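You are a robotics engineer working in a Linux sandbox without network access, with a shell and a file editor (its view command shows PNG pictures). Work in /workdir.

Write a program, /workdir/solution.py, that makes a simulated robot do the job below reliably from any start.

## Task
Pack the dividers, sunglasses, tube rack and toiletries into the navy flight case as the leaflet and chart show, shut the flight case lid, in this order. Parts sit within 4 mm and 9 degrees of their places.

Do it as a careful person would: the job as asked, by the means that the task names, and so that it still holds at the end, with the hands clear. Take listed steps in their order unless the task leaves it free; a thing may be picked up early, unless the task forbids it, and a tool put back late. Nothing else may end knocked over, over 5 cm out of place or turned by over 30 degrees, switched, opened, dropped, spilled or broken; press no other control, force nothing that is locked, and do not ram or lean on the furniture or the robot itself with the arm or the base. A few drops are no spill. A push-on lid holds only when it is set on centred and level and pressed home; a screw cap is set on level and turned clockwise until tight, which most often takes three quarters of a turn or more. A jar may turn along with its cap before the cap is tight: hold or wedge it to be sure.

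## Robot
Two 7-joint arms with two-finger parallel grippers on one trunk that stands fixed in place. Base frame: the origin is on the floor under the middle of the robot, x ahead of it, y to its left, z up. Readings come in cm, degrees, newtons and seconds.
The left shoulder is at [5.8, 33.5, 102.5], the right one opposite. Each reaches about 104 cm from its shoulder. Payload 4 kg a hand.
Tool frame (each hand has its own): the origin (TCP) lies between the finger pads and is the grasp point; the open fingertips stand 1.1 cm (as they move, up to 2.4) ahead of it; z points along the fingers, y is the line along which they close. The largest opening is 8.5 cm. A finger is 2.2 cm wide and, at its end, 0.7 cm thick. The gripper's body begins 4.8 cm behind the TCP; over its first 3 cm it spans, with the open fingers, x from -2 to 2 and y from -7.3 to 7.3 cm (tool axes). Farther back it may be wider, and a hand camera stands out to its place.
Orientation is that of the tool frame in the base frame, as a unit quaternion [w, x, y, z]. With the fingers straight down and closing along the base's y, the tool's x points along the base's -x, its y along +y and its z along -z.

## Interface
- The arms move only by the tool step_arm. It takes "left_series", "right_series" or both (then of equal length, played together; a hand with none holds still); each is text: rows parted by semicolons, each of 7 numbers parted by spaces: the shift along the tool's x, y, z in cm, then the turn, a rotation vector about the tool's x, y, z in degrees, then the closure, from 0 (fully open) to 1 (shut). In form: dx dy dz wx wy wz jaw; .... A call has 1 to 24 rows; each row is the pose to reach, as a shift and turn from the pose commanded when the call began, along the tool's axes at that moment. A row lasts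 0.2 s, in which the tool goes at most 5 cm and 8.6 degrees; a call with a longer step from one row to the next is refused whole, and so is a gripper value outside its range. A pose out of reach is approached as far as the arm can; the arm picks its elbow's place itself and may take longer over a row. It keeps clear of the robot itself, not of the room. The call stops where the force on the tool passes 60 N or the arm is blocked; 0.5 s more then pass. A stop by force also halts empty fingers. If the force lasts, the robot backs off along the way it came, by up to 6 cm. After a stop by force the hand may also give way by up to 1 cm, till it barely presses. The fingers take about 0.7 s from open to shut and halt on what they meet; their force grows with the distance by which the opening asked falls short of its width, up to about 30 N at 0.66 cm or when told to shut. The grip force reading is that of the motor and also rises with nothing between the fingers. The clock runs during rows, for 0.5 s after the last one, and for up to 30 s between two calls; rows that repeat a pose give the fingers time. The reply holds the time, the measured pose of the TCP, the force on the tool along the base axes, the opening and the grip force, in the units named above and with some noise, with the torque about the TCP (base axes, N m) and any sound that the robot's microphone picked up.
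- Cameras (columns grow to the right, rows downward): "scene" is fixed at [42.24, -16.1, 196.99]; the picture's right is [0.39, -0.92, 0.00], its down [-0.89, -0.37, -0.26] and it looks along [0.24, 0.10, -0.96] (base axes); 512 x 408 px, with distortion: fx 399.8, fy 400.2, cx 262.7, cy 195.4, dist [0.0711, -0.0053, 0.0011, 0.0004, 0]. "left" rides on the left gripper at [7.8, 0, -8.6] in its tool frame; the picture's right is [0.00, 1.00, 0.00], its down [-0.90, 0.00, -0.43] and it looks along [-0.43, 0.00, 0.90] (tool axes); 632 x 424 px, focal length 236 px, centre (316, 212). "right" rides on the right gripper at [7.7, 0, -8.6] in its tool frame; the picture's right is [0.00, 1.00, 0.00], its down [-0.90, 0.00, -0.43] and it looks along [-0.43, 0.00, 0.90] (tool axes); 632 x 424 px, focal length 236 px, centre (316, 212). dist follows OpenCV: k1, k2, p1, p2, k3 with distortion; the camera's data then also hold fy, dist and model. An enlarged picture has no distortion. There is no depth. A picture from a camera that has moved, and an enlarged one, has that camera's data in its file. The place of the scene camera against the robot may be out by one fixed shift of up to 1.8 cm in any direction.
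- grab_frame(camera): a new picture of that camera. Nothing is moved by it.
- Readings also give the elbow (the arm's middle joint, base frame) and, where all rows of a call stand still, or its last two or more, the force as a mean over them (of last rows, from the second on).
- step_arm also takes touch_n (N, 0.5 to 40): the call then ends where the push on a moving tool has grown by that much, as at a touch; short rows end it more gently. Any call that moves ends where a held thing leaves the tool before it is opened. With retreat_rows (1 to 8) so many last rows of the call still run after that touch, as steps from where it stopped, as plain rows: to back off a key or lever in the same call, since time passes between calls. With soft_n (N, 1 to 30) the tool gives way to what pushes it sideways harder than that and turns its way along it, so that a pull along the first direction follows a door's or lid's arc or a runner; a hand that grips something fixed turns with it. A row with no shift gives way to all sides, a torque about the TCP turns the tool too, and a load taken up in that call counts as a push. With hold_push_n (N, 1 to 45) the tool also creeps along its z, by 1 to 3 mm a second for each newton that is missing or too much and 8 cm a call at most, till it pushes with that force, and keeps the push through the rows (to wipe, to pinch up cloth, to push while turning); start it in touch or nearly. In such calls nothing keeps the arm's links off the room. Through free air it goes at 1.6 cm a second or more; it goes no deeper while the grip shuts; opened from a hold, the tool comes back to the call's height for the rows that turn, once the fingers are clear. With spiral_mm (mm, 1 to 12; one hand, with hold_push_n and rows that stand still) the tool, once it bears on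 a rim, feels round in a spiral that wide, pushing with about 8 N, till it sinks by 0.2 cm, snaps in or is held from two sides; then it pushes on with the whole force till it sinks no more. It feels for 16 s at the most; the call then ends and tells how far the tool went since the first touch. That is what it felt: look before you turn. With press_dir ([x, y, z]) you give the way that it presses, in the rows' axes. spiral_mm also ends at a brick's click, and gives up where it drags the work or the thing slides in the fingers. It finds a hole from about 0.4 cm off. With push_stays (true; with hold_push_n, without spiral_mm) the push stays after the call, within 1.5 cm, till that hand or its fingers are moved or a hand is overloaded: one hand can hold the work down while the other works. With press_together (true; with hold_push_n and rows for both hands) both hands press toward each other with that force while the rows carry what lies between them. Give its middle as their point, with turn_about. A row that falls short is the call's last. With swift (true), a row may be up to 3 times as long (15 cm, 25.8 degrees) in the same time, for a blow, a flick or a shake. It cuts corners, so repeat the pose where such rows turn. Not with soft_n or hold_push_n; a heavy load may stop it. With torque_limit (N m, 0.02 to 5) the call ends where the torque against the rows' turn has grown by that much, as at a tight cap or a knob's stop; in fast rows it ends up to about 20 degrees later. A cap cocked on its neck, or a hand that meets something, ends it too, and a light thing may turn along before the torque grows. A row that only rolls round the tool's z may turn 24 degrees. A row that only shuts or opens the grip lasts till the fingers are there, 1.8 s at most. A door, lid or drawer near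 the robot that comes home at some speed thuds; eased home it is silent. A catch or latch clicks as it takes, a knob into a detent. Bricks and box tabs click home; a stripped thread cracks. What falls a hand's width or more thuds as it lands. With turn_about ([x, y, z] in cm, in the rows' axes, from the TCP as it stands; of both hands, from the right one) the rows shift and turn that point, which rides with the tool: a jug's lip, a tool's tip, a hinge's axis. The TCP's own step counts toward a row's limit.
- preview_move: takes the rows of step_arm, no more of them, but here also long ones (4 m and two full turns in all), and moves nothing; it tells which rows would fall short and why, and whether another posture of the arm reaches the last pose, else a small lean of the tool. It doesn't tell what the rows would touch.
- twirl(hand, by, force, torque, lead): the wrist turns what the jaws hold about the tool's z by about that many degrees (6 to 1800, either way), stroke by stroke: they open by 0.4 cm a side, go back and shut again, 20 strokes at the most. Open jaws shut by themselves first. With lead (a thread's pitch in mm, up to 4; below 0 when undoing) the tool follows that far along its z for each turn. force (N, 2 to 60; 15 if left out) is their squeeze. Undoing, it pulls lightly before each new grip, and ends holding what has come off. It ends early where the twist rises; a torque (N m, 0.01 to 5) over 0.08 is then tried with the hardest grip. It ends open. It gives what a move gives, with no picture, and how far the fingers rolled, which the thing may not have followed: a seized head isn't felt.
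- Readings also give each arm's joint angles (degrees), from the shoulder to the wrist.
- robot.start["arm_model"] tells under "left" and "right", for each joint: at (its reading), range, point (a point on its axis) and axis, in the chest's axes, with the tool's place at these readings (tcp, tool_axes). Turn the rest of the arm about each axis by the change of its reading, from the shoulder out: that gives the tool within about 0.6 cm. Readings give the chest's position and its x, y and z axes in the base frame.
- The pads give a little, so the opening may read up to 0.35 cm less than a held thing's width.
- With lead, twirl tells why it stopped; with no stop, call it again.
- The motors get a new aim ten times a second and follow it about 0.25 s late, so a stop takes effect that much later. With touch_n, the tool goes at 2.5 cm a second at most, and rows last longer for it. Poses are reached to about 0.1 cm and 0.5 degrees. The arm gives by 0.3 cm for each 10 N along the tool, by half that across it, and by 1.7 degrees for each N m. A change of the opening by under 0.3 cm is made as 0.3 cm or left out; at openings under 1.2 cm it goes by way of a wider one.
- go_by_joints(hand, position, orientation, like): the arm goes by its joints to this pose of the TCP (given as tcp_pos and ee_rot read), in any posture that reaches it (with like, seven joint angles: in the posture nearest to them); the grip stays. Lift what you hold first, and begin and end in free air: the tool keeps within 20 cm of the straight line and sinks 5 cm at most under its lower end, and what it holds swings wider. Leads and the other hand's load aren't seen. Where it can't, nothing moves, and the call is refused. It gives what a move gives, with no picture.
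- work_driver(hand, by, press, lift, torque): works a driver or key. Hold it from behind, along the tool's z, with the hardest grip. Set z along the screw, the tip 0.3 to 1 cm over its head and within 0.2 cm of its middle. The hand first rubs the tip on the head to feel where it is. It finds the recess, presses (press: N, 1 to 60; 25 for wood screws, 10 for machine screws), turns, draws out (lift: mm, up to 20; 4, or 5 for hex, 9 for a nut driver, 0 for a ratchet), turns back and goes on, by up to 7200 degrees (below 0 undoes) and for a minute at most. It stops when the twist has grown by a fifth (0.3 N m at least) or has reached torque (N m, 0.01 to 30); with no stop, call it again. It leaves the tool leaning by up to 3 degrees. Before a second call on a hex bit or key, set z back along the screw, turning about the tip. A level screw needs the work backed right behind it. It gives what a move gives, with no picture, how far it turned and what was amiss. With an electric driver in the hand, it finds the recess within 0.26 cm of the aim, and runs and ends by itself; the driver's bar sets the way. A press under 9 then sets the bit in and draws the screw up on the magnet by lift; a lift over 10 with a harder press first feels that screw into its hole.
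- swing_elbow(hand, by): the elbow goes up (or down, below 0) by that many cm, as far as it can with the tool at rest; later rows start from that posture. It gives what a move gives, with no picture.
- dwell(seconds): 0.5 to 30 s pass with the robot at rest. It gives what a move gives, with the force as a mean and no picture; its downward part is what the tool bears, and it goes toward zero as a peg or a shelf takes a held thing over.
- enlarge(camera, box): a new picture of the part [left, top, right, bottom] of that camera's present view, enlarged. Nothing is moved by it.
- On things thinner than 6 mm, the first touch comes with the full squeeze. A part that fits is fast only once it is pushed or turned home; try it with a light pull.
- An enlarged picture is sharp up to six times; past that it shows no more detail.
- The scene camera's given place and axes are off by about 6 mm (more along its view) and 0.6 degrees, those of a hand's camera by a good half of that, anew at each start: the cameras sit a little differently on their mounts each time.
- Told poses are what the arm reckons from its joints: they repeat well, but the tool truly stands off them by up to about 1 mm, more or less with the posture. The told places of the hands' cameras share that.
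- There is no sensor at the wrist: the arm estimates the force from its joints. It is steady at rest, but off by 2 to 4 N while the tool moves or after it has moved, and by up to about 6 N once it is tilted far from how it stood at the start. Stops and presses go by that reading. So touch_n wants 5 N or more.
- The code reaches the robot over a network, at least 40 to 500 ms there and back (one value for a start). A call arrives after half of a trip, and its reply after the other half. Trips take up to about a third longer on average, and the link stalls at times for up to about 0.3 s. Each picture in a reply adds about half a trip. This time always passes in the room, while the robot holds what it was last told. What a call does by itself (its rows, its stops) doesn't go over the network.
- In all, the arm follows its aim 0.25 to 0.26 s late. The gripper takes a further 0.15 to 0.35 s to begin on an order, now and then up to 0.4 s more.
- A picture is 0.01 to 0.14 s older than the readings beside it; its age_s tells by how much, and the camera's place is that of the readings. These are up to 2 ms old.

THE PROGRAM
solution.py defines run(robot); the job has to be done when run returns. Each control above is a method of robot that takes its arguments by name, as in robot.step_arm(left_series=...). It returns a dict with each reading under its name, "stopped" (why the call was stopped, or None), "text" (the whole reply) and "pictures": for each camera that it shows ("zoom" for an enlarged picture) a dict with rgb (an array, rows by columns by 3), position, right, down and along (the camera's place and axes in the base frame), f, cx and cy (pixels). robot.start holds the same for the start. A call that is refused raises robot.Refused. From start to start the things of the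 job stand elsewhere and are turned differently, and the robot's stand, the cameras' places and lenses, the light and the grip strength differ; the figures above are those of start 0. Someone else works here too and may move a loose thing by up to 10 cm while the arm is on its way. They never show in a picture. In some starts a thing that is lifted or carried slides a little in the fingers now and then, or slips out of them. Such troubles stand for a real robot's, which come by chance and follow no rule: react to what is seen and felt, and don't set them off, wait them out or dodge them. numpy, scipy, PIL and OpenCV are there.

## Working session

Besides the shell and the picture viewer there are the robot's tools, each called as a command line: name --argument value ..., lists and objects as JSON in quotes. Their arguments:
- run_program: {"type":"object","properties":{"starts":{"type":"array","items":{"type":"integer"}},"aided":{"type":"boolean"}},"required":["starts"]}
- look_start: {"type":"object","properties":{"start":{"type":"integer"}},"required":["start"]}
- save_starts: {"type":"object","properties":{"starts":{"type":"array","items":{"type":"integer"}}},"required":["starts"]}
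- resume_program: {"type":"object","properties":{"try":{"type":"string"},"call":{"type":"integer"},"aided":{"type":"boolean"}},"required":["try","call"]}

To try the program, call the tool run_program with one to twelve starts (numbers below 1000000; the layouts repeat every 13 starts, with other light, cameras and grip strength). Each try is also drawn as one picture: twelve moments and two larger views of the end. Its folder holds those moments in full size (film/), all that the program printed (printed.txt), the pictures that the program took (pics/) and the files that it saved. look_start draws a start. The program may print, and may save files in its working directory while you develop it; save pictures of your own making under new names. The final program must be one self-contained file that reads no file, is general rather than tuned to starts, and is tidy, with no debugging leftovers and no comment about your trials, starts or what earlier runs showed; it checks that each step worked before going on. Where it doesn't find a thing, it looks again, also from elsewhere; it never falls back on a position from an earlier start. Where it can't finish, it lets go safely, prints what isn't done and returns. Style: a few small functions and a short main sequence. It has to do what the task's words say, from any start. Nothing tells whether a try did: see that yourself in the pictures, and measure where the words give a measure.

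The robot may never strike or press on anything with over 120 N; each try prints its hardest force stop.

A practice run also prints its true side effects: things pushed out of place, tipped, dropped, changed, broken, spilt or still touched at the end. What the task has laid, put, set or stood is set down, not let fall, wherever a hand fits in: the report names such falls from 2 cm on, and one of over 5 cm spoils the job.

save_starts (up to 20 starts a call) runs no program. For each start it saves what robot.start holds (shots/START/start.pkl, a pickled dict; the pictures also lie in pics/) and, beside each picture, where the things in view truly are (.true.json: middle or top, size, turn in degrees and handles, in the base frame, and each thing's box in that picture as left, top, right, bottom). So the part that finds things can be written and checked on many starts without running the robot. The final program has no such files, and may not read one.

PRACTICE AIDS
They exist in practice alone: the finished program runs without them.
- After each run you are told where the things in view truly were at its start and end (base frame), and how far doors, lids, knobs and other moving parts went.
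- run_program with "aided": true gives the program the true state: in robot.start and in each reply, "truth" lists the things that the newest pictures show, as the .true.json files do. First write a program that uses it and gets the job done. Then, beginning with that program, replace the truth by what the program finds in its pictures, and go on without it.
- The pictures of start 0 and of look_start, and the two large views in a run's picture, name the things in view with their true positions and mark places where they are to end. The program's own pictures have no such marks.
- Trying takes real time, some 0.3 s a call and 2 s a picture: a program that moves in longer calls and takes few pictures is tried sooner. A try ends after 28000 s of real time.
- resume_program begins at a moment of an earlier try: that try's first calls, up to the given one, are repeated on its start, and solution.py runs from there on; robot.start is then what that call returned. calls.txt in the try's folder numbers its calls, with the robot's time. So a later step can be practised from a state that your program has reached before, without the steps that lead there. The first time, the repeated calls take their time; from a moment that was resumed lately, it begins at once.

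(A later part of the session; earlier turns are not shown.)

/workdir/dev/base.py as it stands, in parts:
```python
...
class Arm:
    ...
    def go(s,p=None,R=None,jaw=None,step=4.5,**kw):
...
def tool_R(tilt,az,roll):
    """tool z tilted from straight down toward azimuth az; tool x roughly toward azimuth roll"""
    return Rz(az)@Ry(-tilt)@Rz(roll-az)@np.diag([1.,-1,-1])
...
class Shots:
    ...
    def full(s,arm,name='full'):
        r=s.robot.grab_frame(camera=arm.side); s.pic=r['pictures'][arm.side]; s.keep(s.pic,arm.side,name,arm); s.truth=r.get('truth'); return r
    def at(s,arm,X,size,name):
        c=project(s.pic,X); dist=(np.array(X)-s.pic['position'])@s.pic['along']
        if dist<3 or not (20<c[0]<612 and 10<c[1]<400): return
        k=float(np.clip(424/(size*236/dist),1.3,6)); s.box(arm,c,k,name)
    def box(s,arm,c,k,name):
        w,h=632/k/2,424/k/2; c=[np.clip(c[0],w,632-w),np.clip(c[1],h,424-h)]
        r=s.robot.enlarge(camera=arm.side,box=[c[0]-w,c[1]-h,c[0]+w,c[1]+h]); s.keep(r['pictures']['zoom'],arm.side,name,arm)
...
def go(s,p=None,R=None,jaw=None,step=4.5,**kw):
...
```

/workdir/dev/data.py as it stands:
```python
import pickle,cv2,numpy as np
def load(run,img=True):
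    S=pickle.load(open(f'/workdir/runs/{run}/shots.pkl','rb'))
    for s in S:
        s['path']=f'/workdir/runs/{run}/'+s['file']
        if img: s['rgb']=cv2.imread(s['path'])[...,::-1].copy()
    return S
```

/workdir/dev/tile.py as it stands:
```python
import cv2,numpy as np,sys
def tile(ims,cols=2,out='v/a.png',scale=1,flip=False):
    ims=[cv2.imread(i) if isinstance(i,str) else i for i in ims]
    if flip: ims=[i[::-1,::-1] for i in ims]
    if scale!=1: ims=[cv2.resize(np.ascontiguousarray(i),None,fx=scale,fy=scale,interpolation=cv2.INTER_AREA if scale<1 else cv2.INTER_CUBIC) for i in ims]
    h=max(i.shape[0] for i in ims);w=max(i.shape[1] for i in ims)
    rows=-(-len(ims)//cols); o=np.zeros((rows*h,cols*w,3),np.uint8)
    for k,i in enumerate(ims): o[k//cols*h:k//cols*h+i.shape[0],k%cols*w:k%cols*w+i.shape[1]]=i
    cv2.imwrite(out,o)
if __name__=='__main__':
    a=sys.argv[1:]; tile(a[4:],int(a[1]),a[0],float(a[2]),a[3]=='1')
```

```bash
cd /workdir/dev; python -c "
from data import *
from tile import tile
S=load('007_start10')
for i,s in enumerate(S): print(i,s['name'],s['side'],s['rgb'].shape,round(s['f']), s.get('other',{}).get('right_width'))
tile([s['rgb'][...,::-1] for s in S if s['name']=='hand'],3,'../v/a.png')
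tile([s['rgb'][...,::-1] for s in S if s['name'] in('own','ownz')],2,'../v/b.png')
"
python - <<'E'
import pickle,sys
sys.path.insert(0,'/workdir/dev')
for f in ('case_fit2.pkl','parts_fit2.pkl'):
    try:
        d=pickle.load(open('/workdir/dev/'+f,'rb'))
        print(type(d), d if len(str(d))<200 else [type(x) for x in d])
    except Exception as e: print(e)
E
cat /workdir/dev/f_parts2.py | head -60
```

```text
0 full left (424, 632, 3) 236 8.53
1 hand left (424, 632, 3) 1013 8.53
2 own right (424, 632, 3) 236 None
3 ownz right (424, 632, 3) 519 None
4 full left (424, 632, 3) 236 4.0
5 hand left (424, 632, 3) 1013 4.0
6 own right (424, 632, 3) 236 None
7 ownz right (424, 632, 3) 519 None
8 full left (424, 632, 3) 236 2.41
9 hand left (424, 632, 3) 1013 2.41
10 own right (424, 632, 3) 236 None
11 ownz right (424, 632, 3) 519 None
12 full left (424, 632, 3) 236 1.12
13 hand left (424, 632, 3) 1013 1.12
14 own right (424, 632, 3) 236 None
15 ownz right (424, 632, 3) 519 None
16 full left (424, 632, 3) 236 2.41
17 hand left (424, 632, 3) 1013 2.41
18 full left (424, 632, 3) 236 8.53
19 hand left (424, 632, 3) 1013 8.53
20 full left (424, 632, 3) 236 4.0
21 hand left (424, 632, 3) 1013 4.0
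22 full left (424, 632, 3) 236 2.41
23 hand left (424, 632, 3) 1013 2.41
24 full left (424, 632, 3) 236 1.12
25 hand left (424, 632, 3) 1013 1.12
26 full left (424, 632, 3) 236 2.41
27 hand left (424, 632, 3) 1013 2.41
28 full left (424, 632, 3) 236 None
<class 'tuple'> [<class 'dict'>, <class 'numpy.ndarray'>, <class 'dict'>, <class 'numpy.ndarray'>, <class 'dict'>]
<class 'list'> [<class 'tuple'>, <class 'tuple'>, <class 'tuple'>, <class 'tuple'>, <class 'tuple'>, <class 'tuple'>, <class 'tuple'>, <class 'tuple'>, <class 'tuple'>, <class 'tuple'>, <class 'tuple'>, <class 'tuple'>, <class 'tuple'>, <class 'tuple'>, <class 'tuple'>, <class 'tuple'>]
from m_parts import *; from m_case import case,lid
S=load('006_start10'); stations(S); cams,CT,par,LT,lp=pickle.load(open('case_fit2.pkl','rb')); cams0=dict(cams)
hand=rough_hand()
for s in S: s['hand']=hand
def V(n): return [i for i,s in enumerate(S) if n in s['name']]
def P(x,y,z,yaw): return pose([x,y,z],Rz(yaw))
dp=dict(bl=7.25,t=.55,h=3.,c=.1,tl=7.8,tt=.16,z0=0.,z1=2.8)
O=[Obj('div1',divider,dp,P(60.2,27,74.6,-90),V('divider1')),Obj('div2',divider,dp,P(54.8,8.9,74,90),V('divider2')),
   Obj('rack',rack,dict(L=9.1,W=4.9,h=2.,x1=2.25,x2=6.75,y=2.75,r=1.3,hl=1.9,ht=.35,hh=4.,c=.08),P(73.7,-24.6,74,0),V('rack'))]
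tp=lambda H:dict(r=1.2,ch=1.7,H=H,w=1.65,t=.08,r1=1.2,a2=1.35,b2=.95,a3=1.5,b3=.55,c=.08)
for n,x,y,yaw,H in(('sun cream',68.5,-42.3,26,8.7),('night',55.9,-32.2,52,8.1),('foot',66.4,-48.8,-140,8.7),('face',84.7,-40,-136,8.1)):
    O.append(Obj(n,tube,tp(H),P(x,y,74,yaw),V(n),crease=False,step=.15))
rs=(1,1,1e-3,1e-4,1e-4,1e-3)
O+=[Obj('gel',bottle,dict(r=1.2,h1=5.4,h2=5.8,r2=.8,rc=.8,H=7.4,c=.1),P(85.5,-47.2,74,0),V('gel'),rs,step=.15),
    Obj('perfume',bottle,dict(r=1.2,h1=4.3,h2=4.5,r2=1.15,rc=1.15,H=7.2,c=.1),P(72.3,-50.3,74,0),V('perfume'),rs,step=.15),
    Obj('eye',bottle,dict(r=1.2,h1=3.8,h2=4.2,r2=.8,rc=.7,H=6.,c=.1),P(58.9,-27,74,0),V('eye'),rs,step=.15),
    Obj('mint',pot,dict(r=2.,H=2.6,c=.08,rl=1.8),P(75.4,-36.7,74,0),V('mint'),rs,step=.15),
    Obj('ear',pot,dict(r=1.6,H=3.,c=.08,rl=1.45),P(57.3,-39,74,0),V('earplug'),rs,step=.15),
    Obj('plug',plug,dict(a=2.,b=1.7,H=3.6,c=.15,px=-.7,pr=.28,sx=.5,sy=.65,sl=.35,sw=.1),P(56.6,-19.4,74,-97),[i for i,s in enumerate(S) if s['name']=='plug'],step=.15)]
gp=lambda e:dict(cx=3.4,a=2.7,b=2.5,cz=2.5,e=e,rr=.3,la=0,lb=0,yf=-1.05,bx=1.,bz0=3.3,bz1=4.1,hx=5.75,X=6.9,hz0=3.3,hz1=4.25,y1=.15,y2=.65,tt=.4,tz0=3.2,tz1=4.3,kx=2.2,kz0=3.25,kz1=4.,mx=4.,mz=2.85,ex=5.6,ez=.9,fx=5.2)
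for n,x,y,z,yaw,e in(('white',71.8,41.4,74,-12,.8),('green',70.3,24.4,74.6,95,.9),('yellow',89.9,22.1,74,55,.6)):
    O.append(Obj(n,glasses,gp(e),P(x,y,z,yaw),V(n),sig=(1,1,1e-3,.02,.02,.2),fixed=('yf',),step=.2))
for o,(n,T,p) in zip(O,pickle.load(open('parts_fit.pkl','rb'))):
    o.T=T;o.T0=T.copy();o.sig=np.array(o.sig);o.sig[2]=.2
    if 'H' in o.par: o.fixed=('H',)
    if n.startswith('div'): o.fixed=('h',); o.T[2,3]+=.1
    if n=='rack': o.par.update(p); o.par['hh']=4.; o.fixed=('hh',)
    if n in('white','green','yellow'): o.par.update(p); o.par.update(b=2.5,cz=2.5); o.fixed=('yf','cz')
    if n=='plug': o.T=P(57.1,-18.9,74,-80); o.T0=o.T.copy(); o.fixed=(); o.par.update(a=2,b=1.7,H=4.)
from ba import gap
def tri(obs):
    A=np.zeros((3,3));b=np.zeros(3)
    for i,q in obs:
        v=S[i];T=cams[v['st']];d=T[:3,:3]@[(q[0]-v['cx'])/v['f'],(q[1]-v['cy'])/v['f'],1];d/=np.linalg.norm(d);M=np.eye(3)-np.outer(d,d);A+=M;b+=M@T[:3,3]
    return np.linalg.solve(A,b)
def dark(i):
    g=cv2.GaussianBlur(S[i]['rgb'].astype(np.float32).mean(2),(0,0),2); bh=cv2.morphologyEx(g,cv2.MORPH_BLACKHAT,np.ones((45,45))); rgb=S[i]['rgb'].astype(int)
    m=cv2.morphologyEx(((bh>18)&(rgb[...,2]>=rgb[...,0]-6)).astype(np.uint8),cv2.MORPH_OPEN,np.ones((4,4))); n,l,st,c=cv2.connectedComponentsWithStats(m); return [(st[k,4],c[k].round(1)) for k in range(1,n) if 60<st[k,4]<2000]
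for i in (98,116,131,150,184): print(i,dark(i))
tile([S[i]['path'] for i in (98,116,131,150,184,167)],3,'../v/b.png',.8)
if len(sys.argv)>1:
  adjust(O,S,cams,cams0,[.3,.3,.2],cam_sig=(.002,.00005),shape=False)
  adjust(O,S,cams,cams0,[.3,.2,.2,.15,.1,.1,.08,.06,.06],cam_sig=(.02,.0005))
  for o in O: report(o)
  pickle.dump([(o.name,o.T,o.par) for o in O],open('parts_fit2.pkl','wb'))
D={o.name:o for o in O}
tile([draw([D[n]],S[i],cams[S[i]['st']]) for n,i in (('div2',76),('div1',51),('rack',140),('sun cream',175),('night',159),('gel',145),('perfume',146),('eye',181),('plug',150),('mint',182),('white',38),('yellow',67))],3,'../v/a.png',.8)
```

View /workdir/v/a.png

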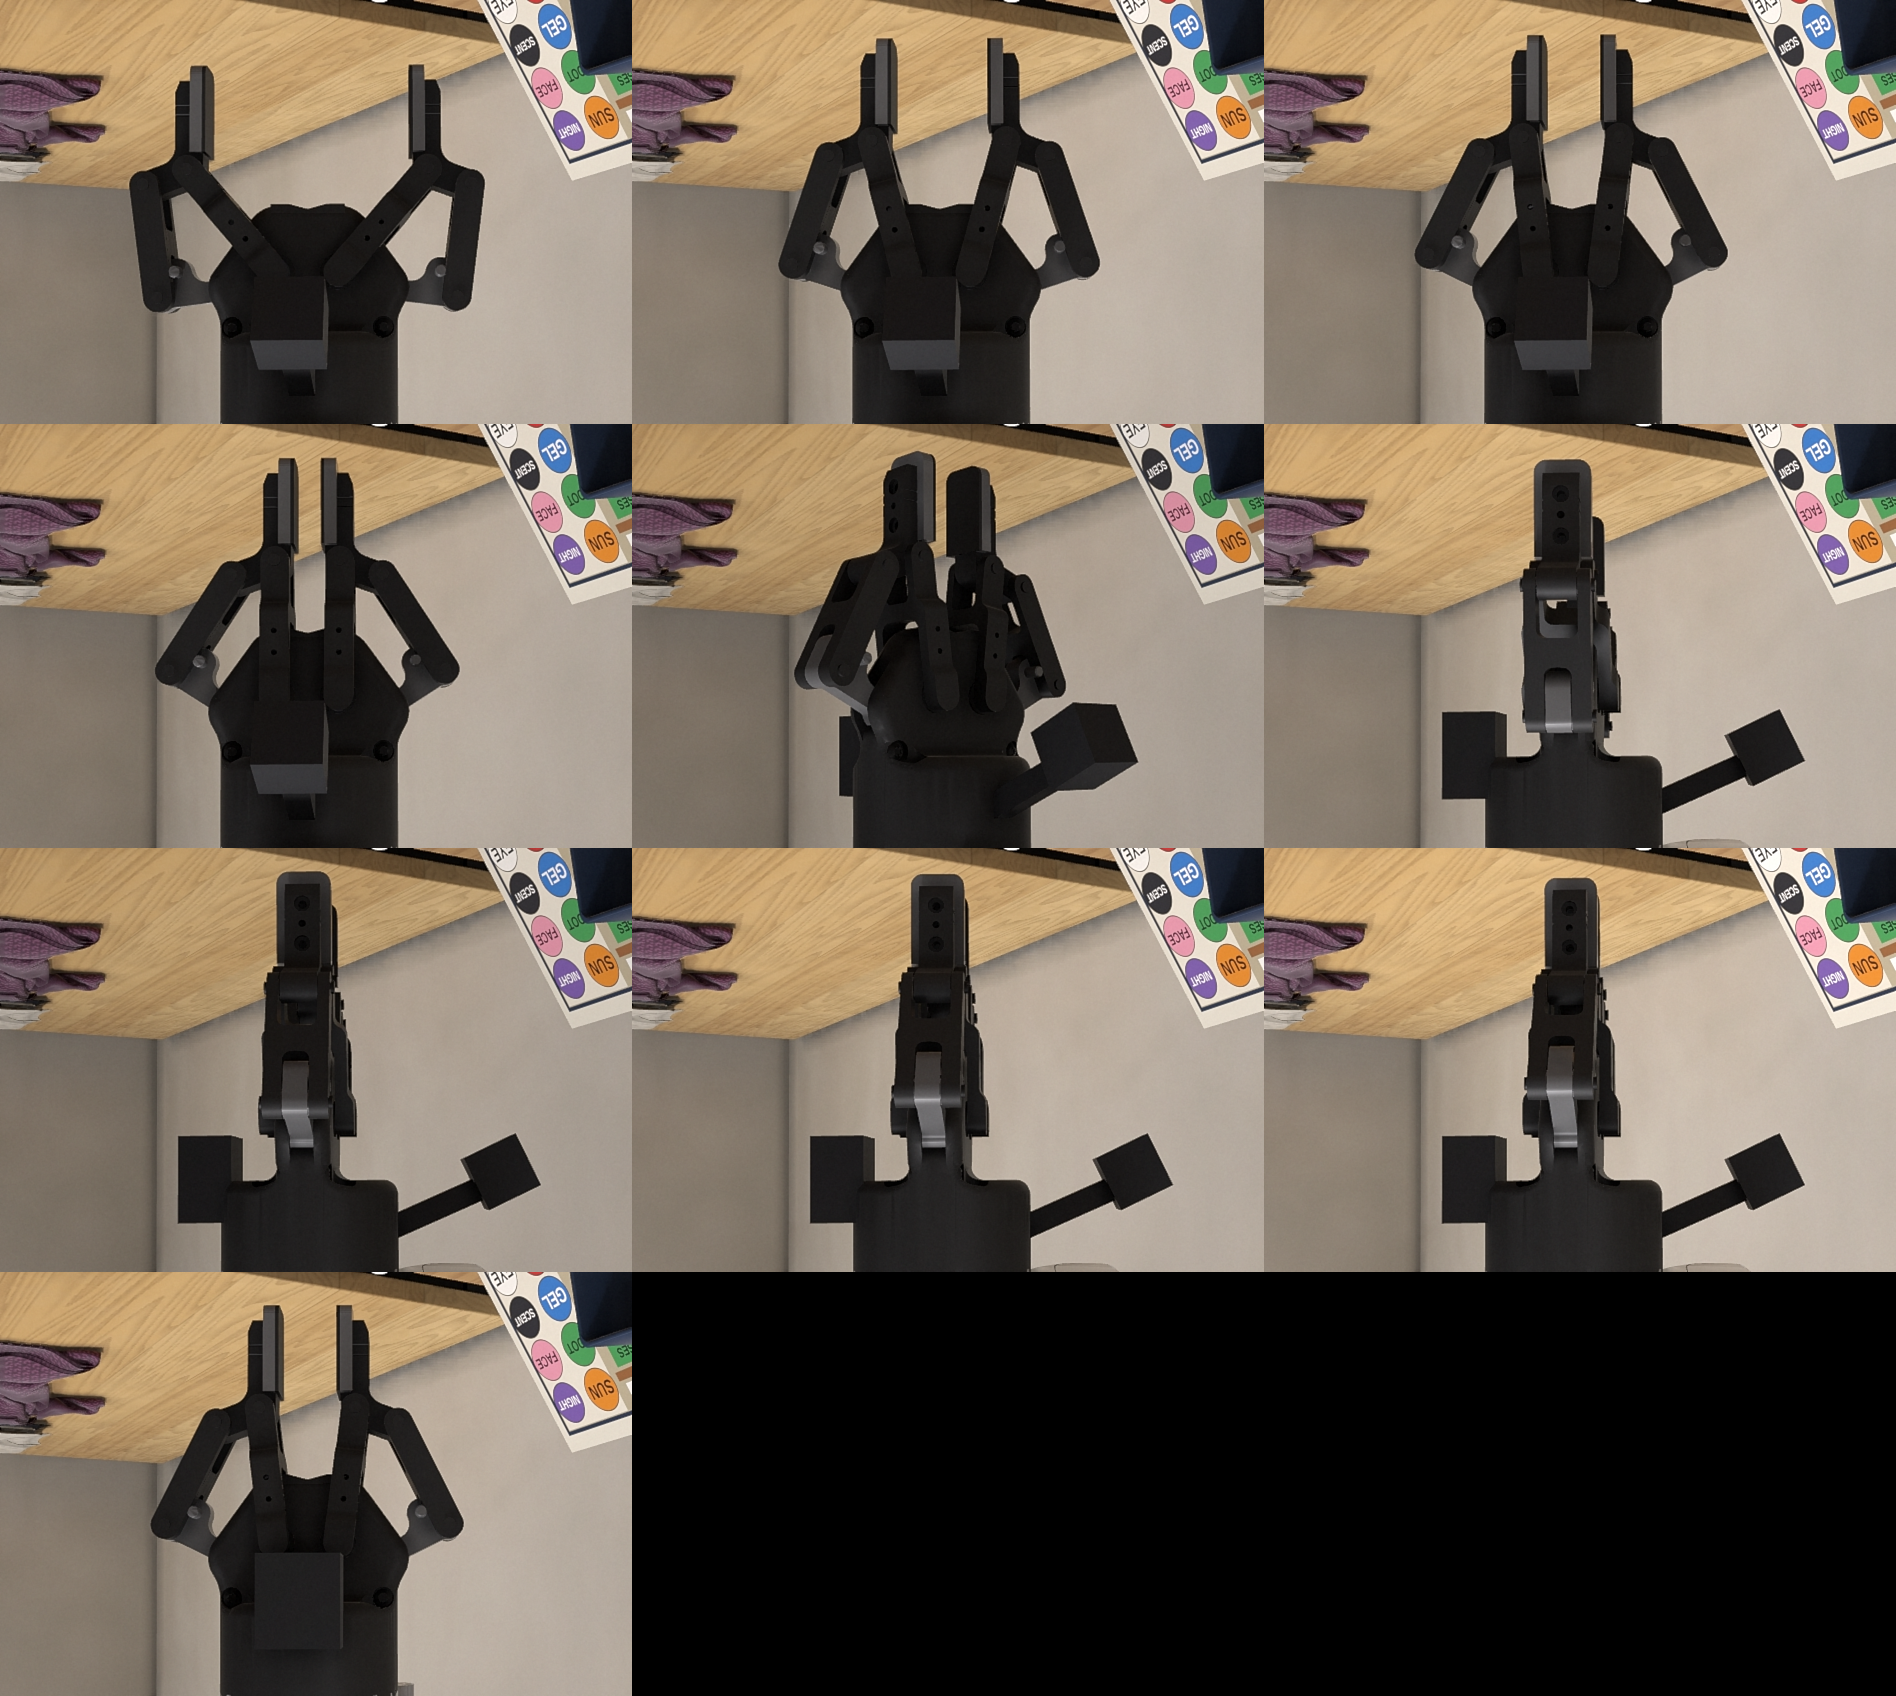

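View /workdir/v/b.png

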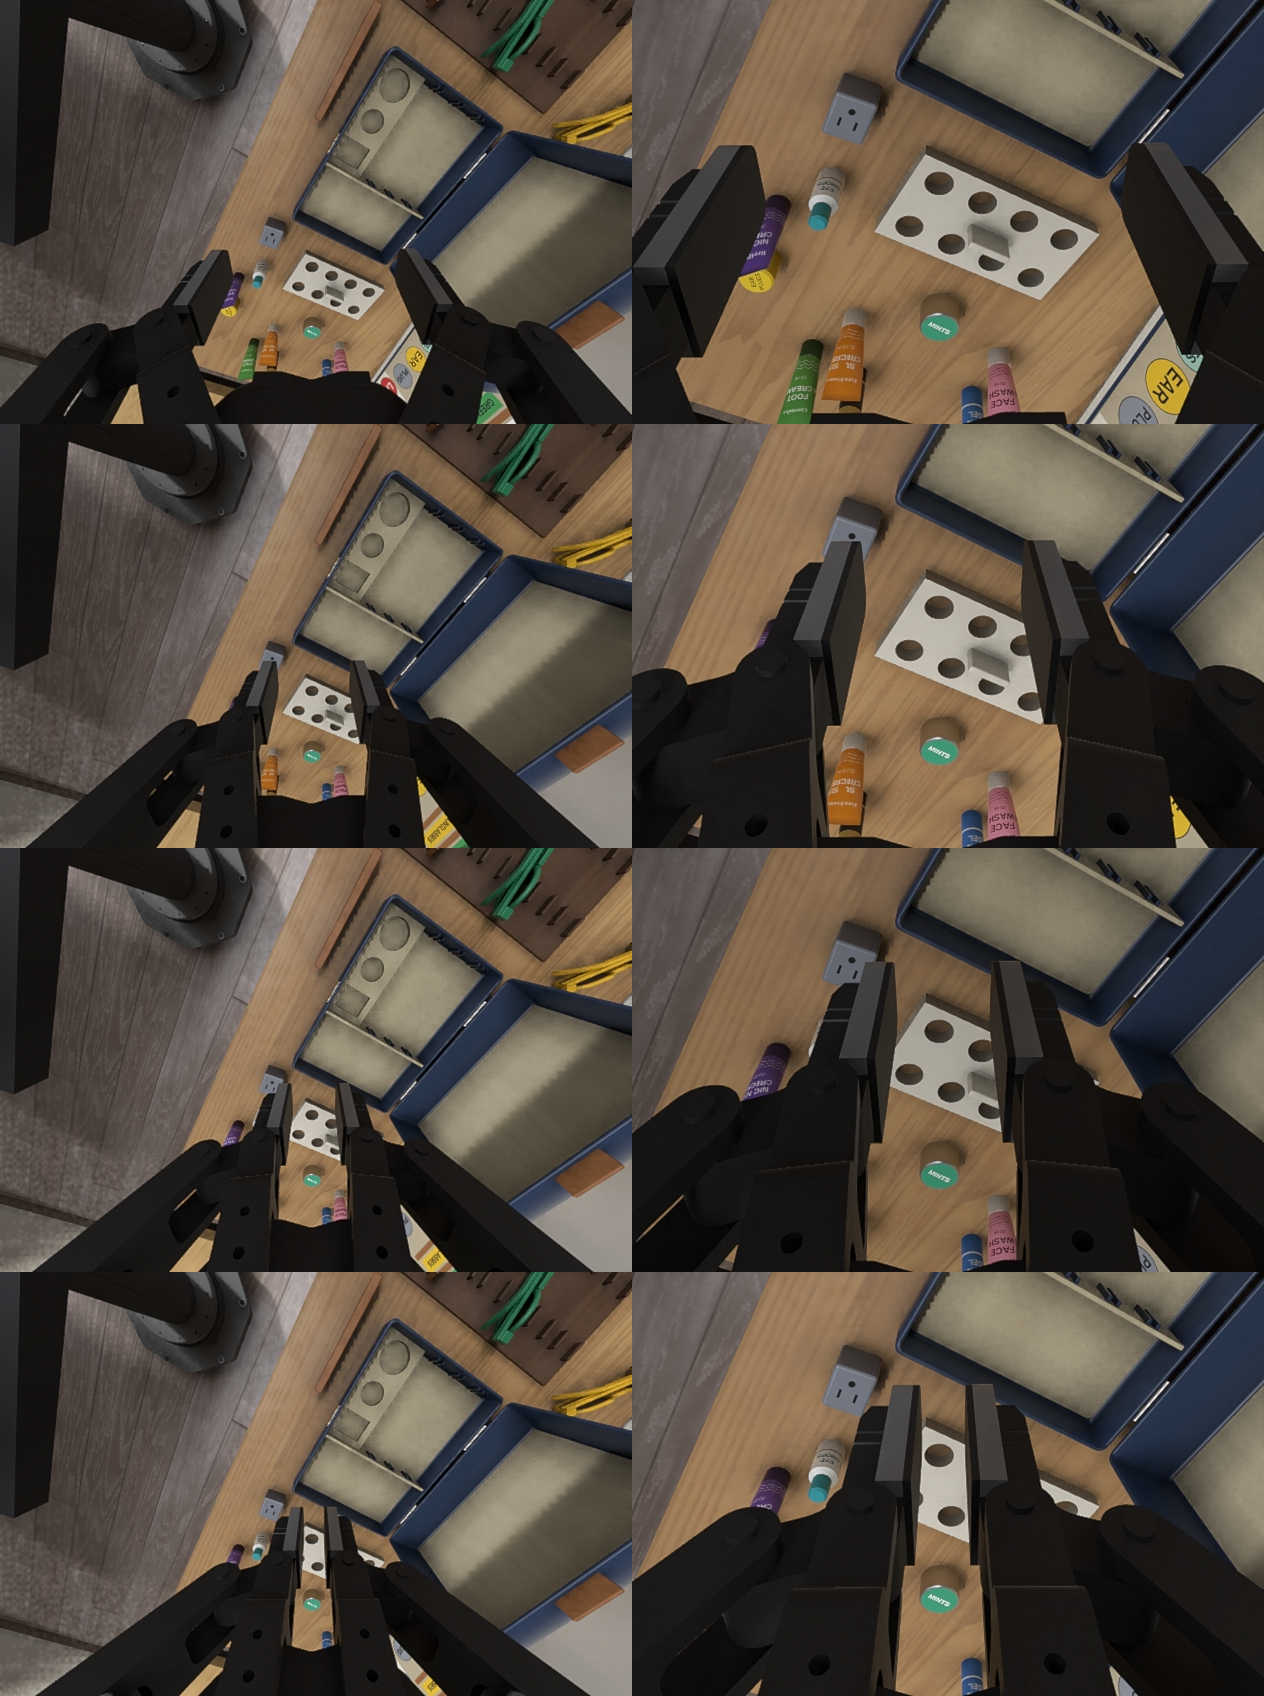

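```bash
cd /workdir; cat > solution.py <<'E'
import sys; sys.path.insert(0,'/workdir/dev')
from base import *
def run(robot):
    A={'left':Arm(robot,'left'),'right':Arm(robot,'right')}; S=Shots(robot)
    pickle.dump(robot.start.get('truth'),open('truth0.pkl','wb'))
    for side,s in (('left',1),('right',-1)):
        a=A[side]; a.go([42,32*s,112],tool_R(0,0,-170*s)); a.go([42,32*s,108],tool_R(25,0,0))
    for side,s in (('left',1),('right',-1)):
        a=A[side]
        for k,(x,y,z,t,az,ro) in enumerate([(53,7,103,33,-15,0),(53,26,103,33,0,0),(54,47,103,35,-10,-20),(70,24,105,28,0,0),(80,44,108,42,-35,-70)]):
            a.go([x,y*s,z],tool_R(t,az*s,ro*s)); a.go()
            S.full(a,'full')
            for c in ([158,106],[474,106],[158,318],[474,318]): S.box(a,c,2,'tile')
        a.go([46,30*s,102],tool_R(62,-50*s,-50*s)); a.go()
        S.full(a,'full'); S.at(a,[70,0,78],34,'case')
        a.go(jaw=0.72); a.go(); a.go(); S.full(a,'full'); S.box(a,[316,265],4,'pads'); a.go(jaw=0)
E
grep -n "" shots/0/pics/000_scene.true.json | head -30; ls shots/0/pics
```

```text
1:{"time_s": 0.0, "things": [{"name": "tan divider", "centre": [56.1, 32.4, 76.1], "size": [15.6, 1.1, 3.0], "yaw": -92.0, "tilt": 0, "foot_top_z": [74.6, 77.6], "box": [109, 187, 158, 211]}, {"name": "tan divider", "centre": [50.3, 33.3, 75.5], "size": [15.6, 1.1, 3.0], "yaw": 104.0, "tilt": 0, "foot_top_z": [74.0, 77.0], "box": [100, 209, 149, 221]}, {"name": "tan divider", "centre": [66.5, 32.1, 76.1], "size": [15.6, 1.1, 3.0], "yaw": -92.0, "tilt": 0, "foot_top_z": [74.6, 77.6], "box": [127, 158, 173, 181]}, {"name": "folded white sunglasses", "centre": [53.3, 14.0, 76.5], "size": [13.8, 2.1, 5.0], "yaw": -99.0, "tilt": 1, "foot_top_z": [74.0, 79.0], "box": [162, 215, 204, 244]}, {"name": "folded green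 sunglasses", "centre": [71.6, 31.9, 77.1], "size": [13.8, 2.1, 5.0], "yaw": -92.0, "tilt": 1, "foot_top_z": [74.6, 79.6], "box": [135, 143, 177, 166]}, {"name": "folded yellow sunglasses", "centre": [83.5, 36.2, 76.9], "size": [13.8, 2.1, 5.0], "yaw": 163.0, "tilt": 7, "foot_top_z": [73.7, 80.1], "box": [143, 100, 177, 135]}, {"name": "cream tube rack", "centre": [77.6, -18.7, 76.0], "size": [9.8, 18.2, 4.0], "yaw": -95.0, "tilt": 0, "foot_top_z": [74.0, 78.0], "box": [285, 169, 339, 233]}, {"name": "sun cream tube", "centre": [54.0, -35.3, 78.4], "size": [3.3, 2.4, 8.7], "yaw": 4.0, "tilt": 0, "foot_top_z": [74.0, 82.7], "box": [331, 287, 343, 299]}, {"name": "night cream tube", "centre": [56.6, -19.8, 78.1], "size": [3.3, 2.4, 8.1], "yaw": 118.0, "tilt": 0, "foot_top_z": [74.0, 82.1], "box": [286, 259, 298, 268]}, {"name": "foot cream tube", "centre": [93.1, -36.1, 78.4], "size": [3.3, 2.4, 8.7], "yaw": -179.0, "tilt": 0, "foot_top_z": [74.0, 82.7], "box": [376, 165, 390, 182]}, {"name": "face wash tube", "centre": [89.1, -31.1, 78.1], "size": [3.3, 2.4, 8.1], "yaw": 69.0, "tilt": 0, "foot_top_z": [74.0, 82.1], "box": [357, 172, 372, 187]}, {"name": "hand gel bottle", "centre": [61.6, -36.4, 77.7], "size": [2.4, 2.4, 7.4], "yaw": 165.0, "tilt": 0, "foot_top_z": [74.0, 81.4], "box": [343, 265, 356, 275]}, {"name": "perfume roller", "centre": [60.9, -30.3, 77.6], "size": [2.4, 2.4, 7.2], "yaw": 24.0, "tilt": 0, "foot_top_z": [74.0, 81.2], "box": [323, 259, 336, 269]}, {"name": "lip balm stick", "centre": [65.3, -17.6, 77.2], "size": [2.4, 2.4, 6.4], "yaw": -99.0, "tilt": 0, "foot_top_z": [74.0, 80.4], "box": [291, 228, 300, 239]}, {"name": "eye drop bottle", "centre": [70.4, -29.2, 77.0], "size": [2.4, 2.4, 6.0], "yaw": -74.0, "tilt": 0, "foot_top_z": [74.0, 80.0], "box":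 [332, 229, 341, 239]}, {"name": "mint tin", "centre": [62.7, -45.8, 75.3], "size": [4.0, 4.0, 2.6], "yaw": -16.0, "tilt": 0, "foot_top_z": [74.0, 76.6], "box": [372, 273, 388, 287]}]}
000_left.json
000_left.png
000_left.true.json
000_right.json
000_right.png
000_right.true.json
000_scene.json
000_scene.png
000_scene.true.json
```

run_program --starts '[0]'

```text
start 0: the program ran to its end; ended at 72 s after 96 calls; force stops 0; side effects: none; picture: runs/008_start0/film.png
truly, at the start (base frame, cm): tan divider middle [56.1, 32.4, 76.1], turned -92.0 degrees; tan divider middle [50.3, 33.3, 75.5], turned 104.0 degrees; tan divider middle [66.5, 32.1, 76.1], turned -92.0 degrees; folded white sunglasses middle [53.3, 14.0, 76.5], turned -99.0 degrees; folded green sunglasses middle [71.6, 31.9, 77.1], turned -92.0 degrees; folded yellow sunglasses middle [83.5, 36.2, 76.9], turned 163.0 degrees; cream tube rack middle [77.6, -18.7, 76.0], turned -95.0 degrees; sun cream tube middle [54.0, -35.3, 78.4], turned 4.0 degrees; night cream tube middle [56.6, -19.8, 78.1], turned 118.0 degrees; foot cream tube middle [93.1, -36.1, 78.4], turned -179.0 degrees; face wash tube middle [89.1, -31.1, 78.1], turned 69.0 degrees; hand gel bottle middle [61.6, -36.4, 77.7], turned 165.0 degrees; perfume roller middle [60.9, -30.3, 77.6], turned 24.0 degrees; lip balm stick middle [65.3, -17.6, 77.2], turned -99.0 degrees; eye drop bottle middle [70.4, -29.2, 77.0], turned -74.0 degrees; mint tin middle [62.7, -45.8, 75.3], turned -16.0 degrees
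truly, at the end (base frame, cm): tan divider middle [56.1, 32.4, 76.1], turned -92.0 degrees; tan divider middle [50.3, 33.3, 75.5], turned 104.0 degrees; tan divider middle [66.5, 32.1, 76.1], turned -92.0 degrees; folded white sunglasses middle [53.3, 14.0, 76.5], turned -99.0 degrees; folded green sunglasses middle [71.6, 31.9, 77.1], turned -92.0 degrees; folded yellow sunglasses middle [83.5, 36.2, 76.9], turned 163.0 degrees; cream tube rack middle [77.6, -18.7, 76.0], turned -95.0 degrees; sun cream tube middle [54.0, -35.3, 78.4], turned 4.0 degrees; night cream tube middle [56.6, -19.8, 78.1], turned 118.0 degrees; foot cream tube middle [93.1, -36.1, 78.4], turned -179.0 degrees; face wash tube middle [89.1, -31.1, 78.1], turned 69.0 degrees; hand gel bottle middle [61.6, -36.4, 77.7], turned 165.0 degrees; perfume roller middle [60.9, -30.3, 77.6], turned 24.0 degrees; lip balm stick middle [65.3, -17.6, 77.2], turned -99.0 degrees; eye drop bottle middle [70.4, -29.2, 77.0], turned -74.0 degrees; mint tin middle [62.7, -45.8, 75.3], turned -16.0 degrees
STOP None ['left hand out of reach, approached as far as the arm can: row 11 (row 11: joint 1 at its end (1 is at the shoulder); short by 0.9 cm and 2.0 degrees)']
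```

```bash
cd /workdir/dev; python -c "
from data import *
from tile import tile
import numpy as np
np.set_printoptions(precision=1,suppress=True,linewidth=170)
S=load('008_start0')
for i,s in enumerate(S):
    if s['name']=='full': r=s['reading'];d=s['side']; print(i,d,np.array(r[d+'_tcp_pos']),np.array(r[d+'_joint angles']),np.array(r[d+'_elbow']))
tile([s['rgb'][...,::-1] for s in S if s['name']=='full'][:12],3,'../v/a.png',.85)
d=pickle.load(open('../shots/0/start.pkl','rb')); print(d['arm_model']['left']); print(d['arm_model']['right'])
"; cat ../runs/008_start0/calls.txt | head -20 | cut -c1-200
```

```text
0 left [ 53.   7. 103.] [ -98.7  -25.9 -110.1  102.7  -35.7   37.8    2.1] [  7.5  14.1 140.1]
5 left [ 53.  26. 103.] [-107.1  -15.9 -102.9  113.1  -28.7   32.3   19.4] [  8.3  21.1 142.8]
10 left [ 53.9  47.  103. ] [-168.5  -16.7 -124.3  107.8  -54.6   51.6   91.7] [ 18.1  29.  142.6]
15 left [ 70.  24. 105.] [-138.   -40.8 -112.6   74.5  -48.    61.4   23.7] [ 25.8  13.2 133.9]
20 left [ 78.8  41.5 107.6] [-175.3  -62.3  -86.2   51.8 -109.8  101.   102.1] [ 43.3  28.8 121.5]
25 left [ 45.9  30.1 101.9] [-170.   -33.6 -106.3  129.7  -77.4  103.4  152.6] [ 29.2  27.5 137.2]
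27 left [ 45.9  30.1 101.9] [-170.   -33.6 -106.3  129.7  -77.4  103.4  152.6] [ 29.2  27.5 137.2]
29 right [ 53.  -7. 103.] [ -3.9  20.8 -51.9 102.5  48.   42.9 -72.1] [ 20.4 -34.8 142. ]
34 right [ 53. -26. 103.] [-39.   11.1 -59.7 113.3  36.2  33.6 -43.1] [ 11.4 -38.4 143.9]
39 right [ 54. -47. 103.] [-84.2  32.3 -81.5 107.4  32.4  36.   12.7] [  7.1 -54.9 138.4]
44 right [ 70. -24. 105.] [-15.7  35.6 -47.9  74.4  42.7  57.5 -36.6] [ 29.  -40.2 137. ]
49 right [ 80. -44. 108.] [-41.6  61.2 -79.2  44.7  40.   67.2  68.3] [ 32.6 -58.1 123.3]
54 right [ 46.1 -30.  102. ] [-91.1  61.4 -96.3 129.4  25.7  19.2  42.8] [  4.  -69.6 123.2]
56 right [ 46.1 -30.  102. ] [-91.1  61.4 -96.3 129.4  25.7  19.2  42.8] [  4.  -69.6 123.2]
{'at': [-19.32, 16.58, -57.07, 74.59, 14.02, 95.98, 144.75], 'range': [[-175.0, 175.0], [-126.0, 126.0], [-175.0, 175.0], [2.0, 145.0], [-175.0, 175.0], [-117.0, 117.0], [-175.0, 175.0]], 'point': [[6.0, 33.0, -12.84], [5.82, 33.51, 0.0], [11.28, 36.1, 20.16], [16.57, 37.59, 40.48], [33.16, 25.16, 42.82], [41.76, 19.09, 43.93], [41.78, 19.08, 27.19]], 'axis': [[0.0, 0.0, -1.0], [-0.3309, 0.9437, 0.0], [0.2693, 0.0944, 0.9584], [0.5792, 0.7792, -0.2395], [0.8133, -0.5722, 0.105], [0.5753, 0.8179, 0.0015], [0.0015, 0.0007, -1.0]], 'slides': [False, False, False, False, False, False, False], 'tcp': [41.8, 19.09, 12.98], 'tool_axes': [[-1.0, -0.0023, -0.0015], [-0.0023, 1.0, 0.0007], [0.0015, 0.0007, -1.0]]}
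{'at': [-14.46, 15.49, -49.27, 78.16, 11.61, 91.5, 146.47], 'range': [[-175.0, 175.0], [-126.0, 126.0], [-175.0, 175.0], [2.0, 145.0], [-175.0, 175.0], [-117.0, 117.0], [-175.0, 175.0]], 'point': [[6.0, -33.0, -12.84], [5.87, -33.52, 0.0], [11.15, -35.54, 20.27], [16.24, -36.42, 40.68], [33.28, -24.42, 41.38], [42.1, -18.58, 41.66], [42.1, -18.53, 24.92]], 'axis': [[0.0, 0.0, 1.0], [0.2497, 0.9683, 0.0], [-0.2585, 0.0667, -0.9637], [-0.5442, 0.8142, 0.2023], [-0.8342, -0.5508, -0.0273], [-0.551, 0.8345, 0.0012], [-0.0003, -0.0016, 1.0]], 'slides': [False, False, False, False, False, False, False], 'tcp': [42.1, -18.51, 10.71], 'tool_axes': [[-1.0, 0.0016, -0.0003], [0.0016, 1.0, 0.0016], [0.0003, 0.0016, -1.0]]}
1 1.2 s step_arm
2 5.8 s step_arm
3 7.4 s step_arm
4 8.7 s step_arm
5 13.3 s step_arm
6 15.0 s step_arm
7 17.4 s step_arm
8 18.2 s step_arm
9 18.2 s grab_frame
10 18.4 s enlarge
11 18.5 s enlarge
12 18.7 s enlarge
13 18.8 s enlarge
14 20.5 s step_arm
15 21.3 s step_arm
16 21.4 s grab_frame
17 21.5 s enlarge
18 21.7 s enlarge
19 21.8 s enlarge
20 21.9 s enlarge
```

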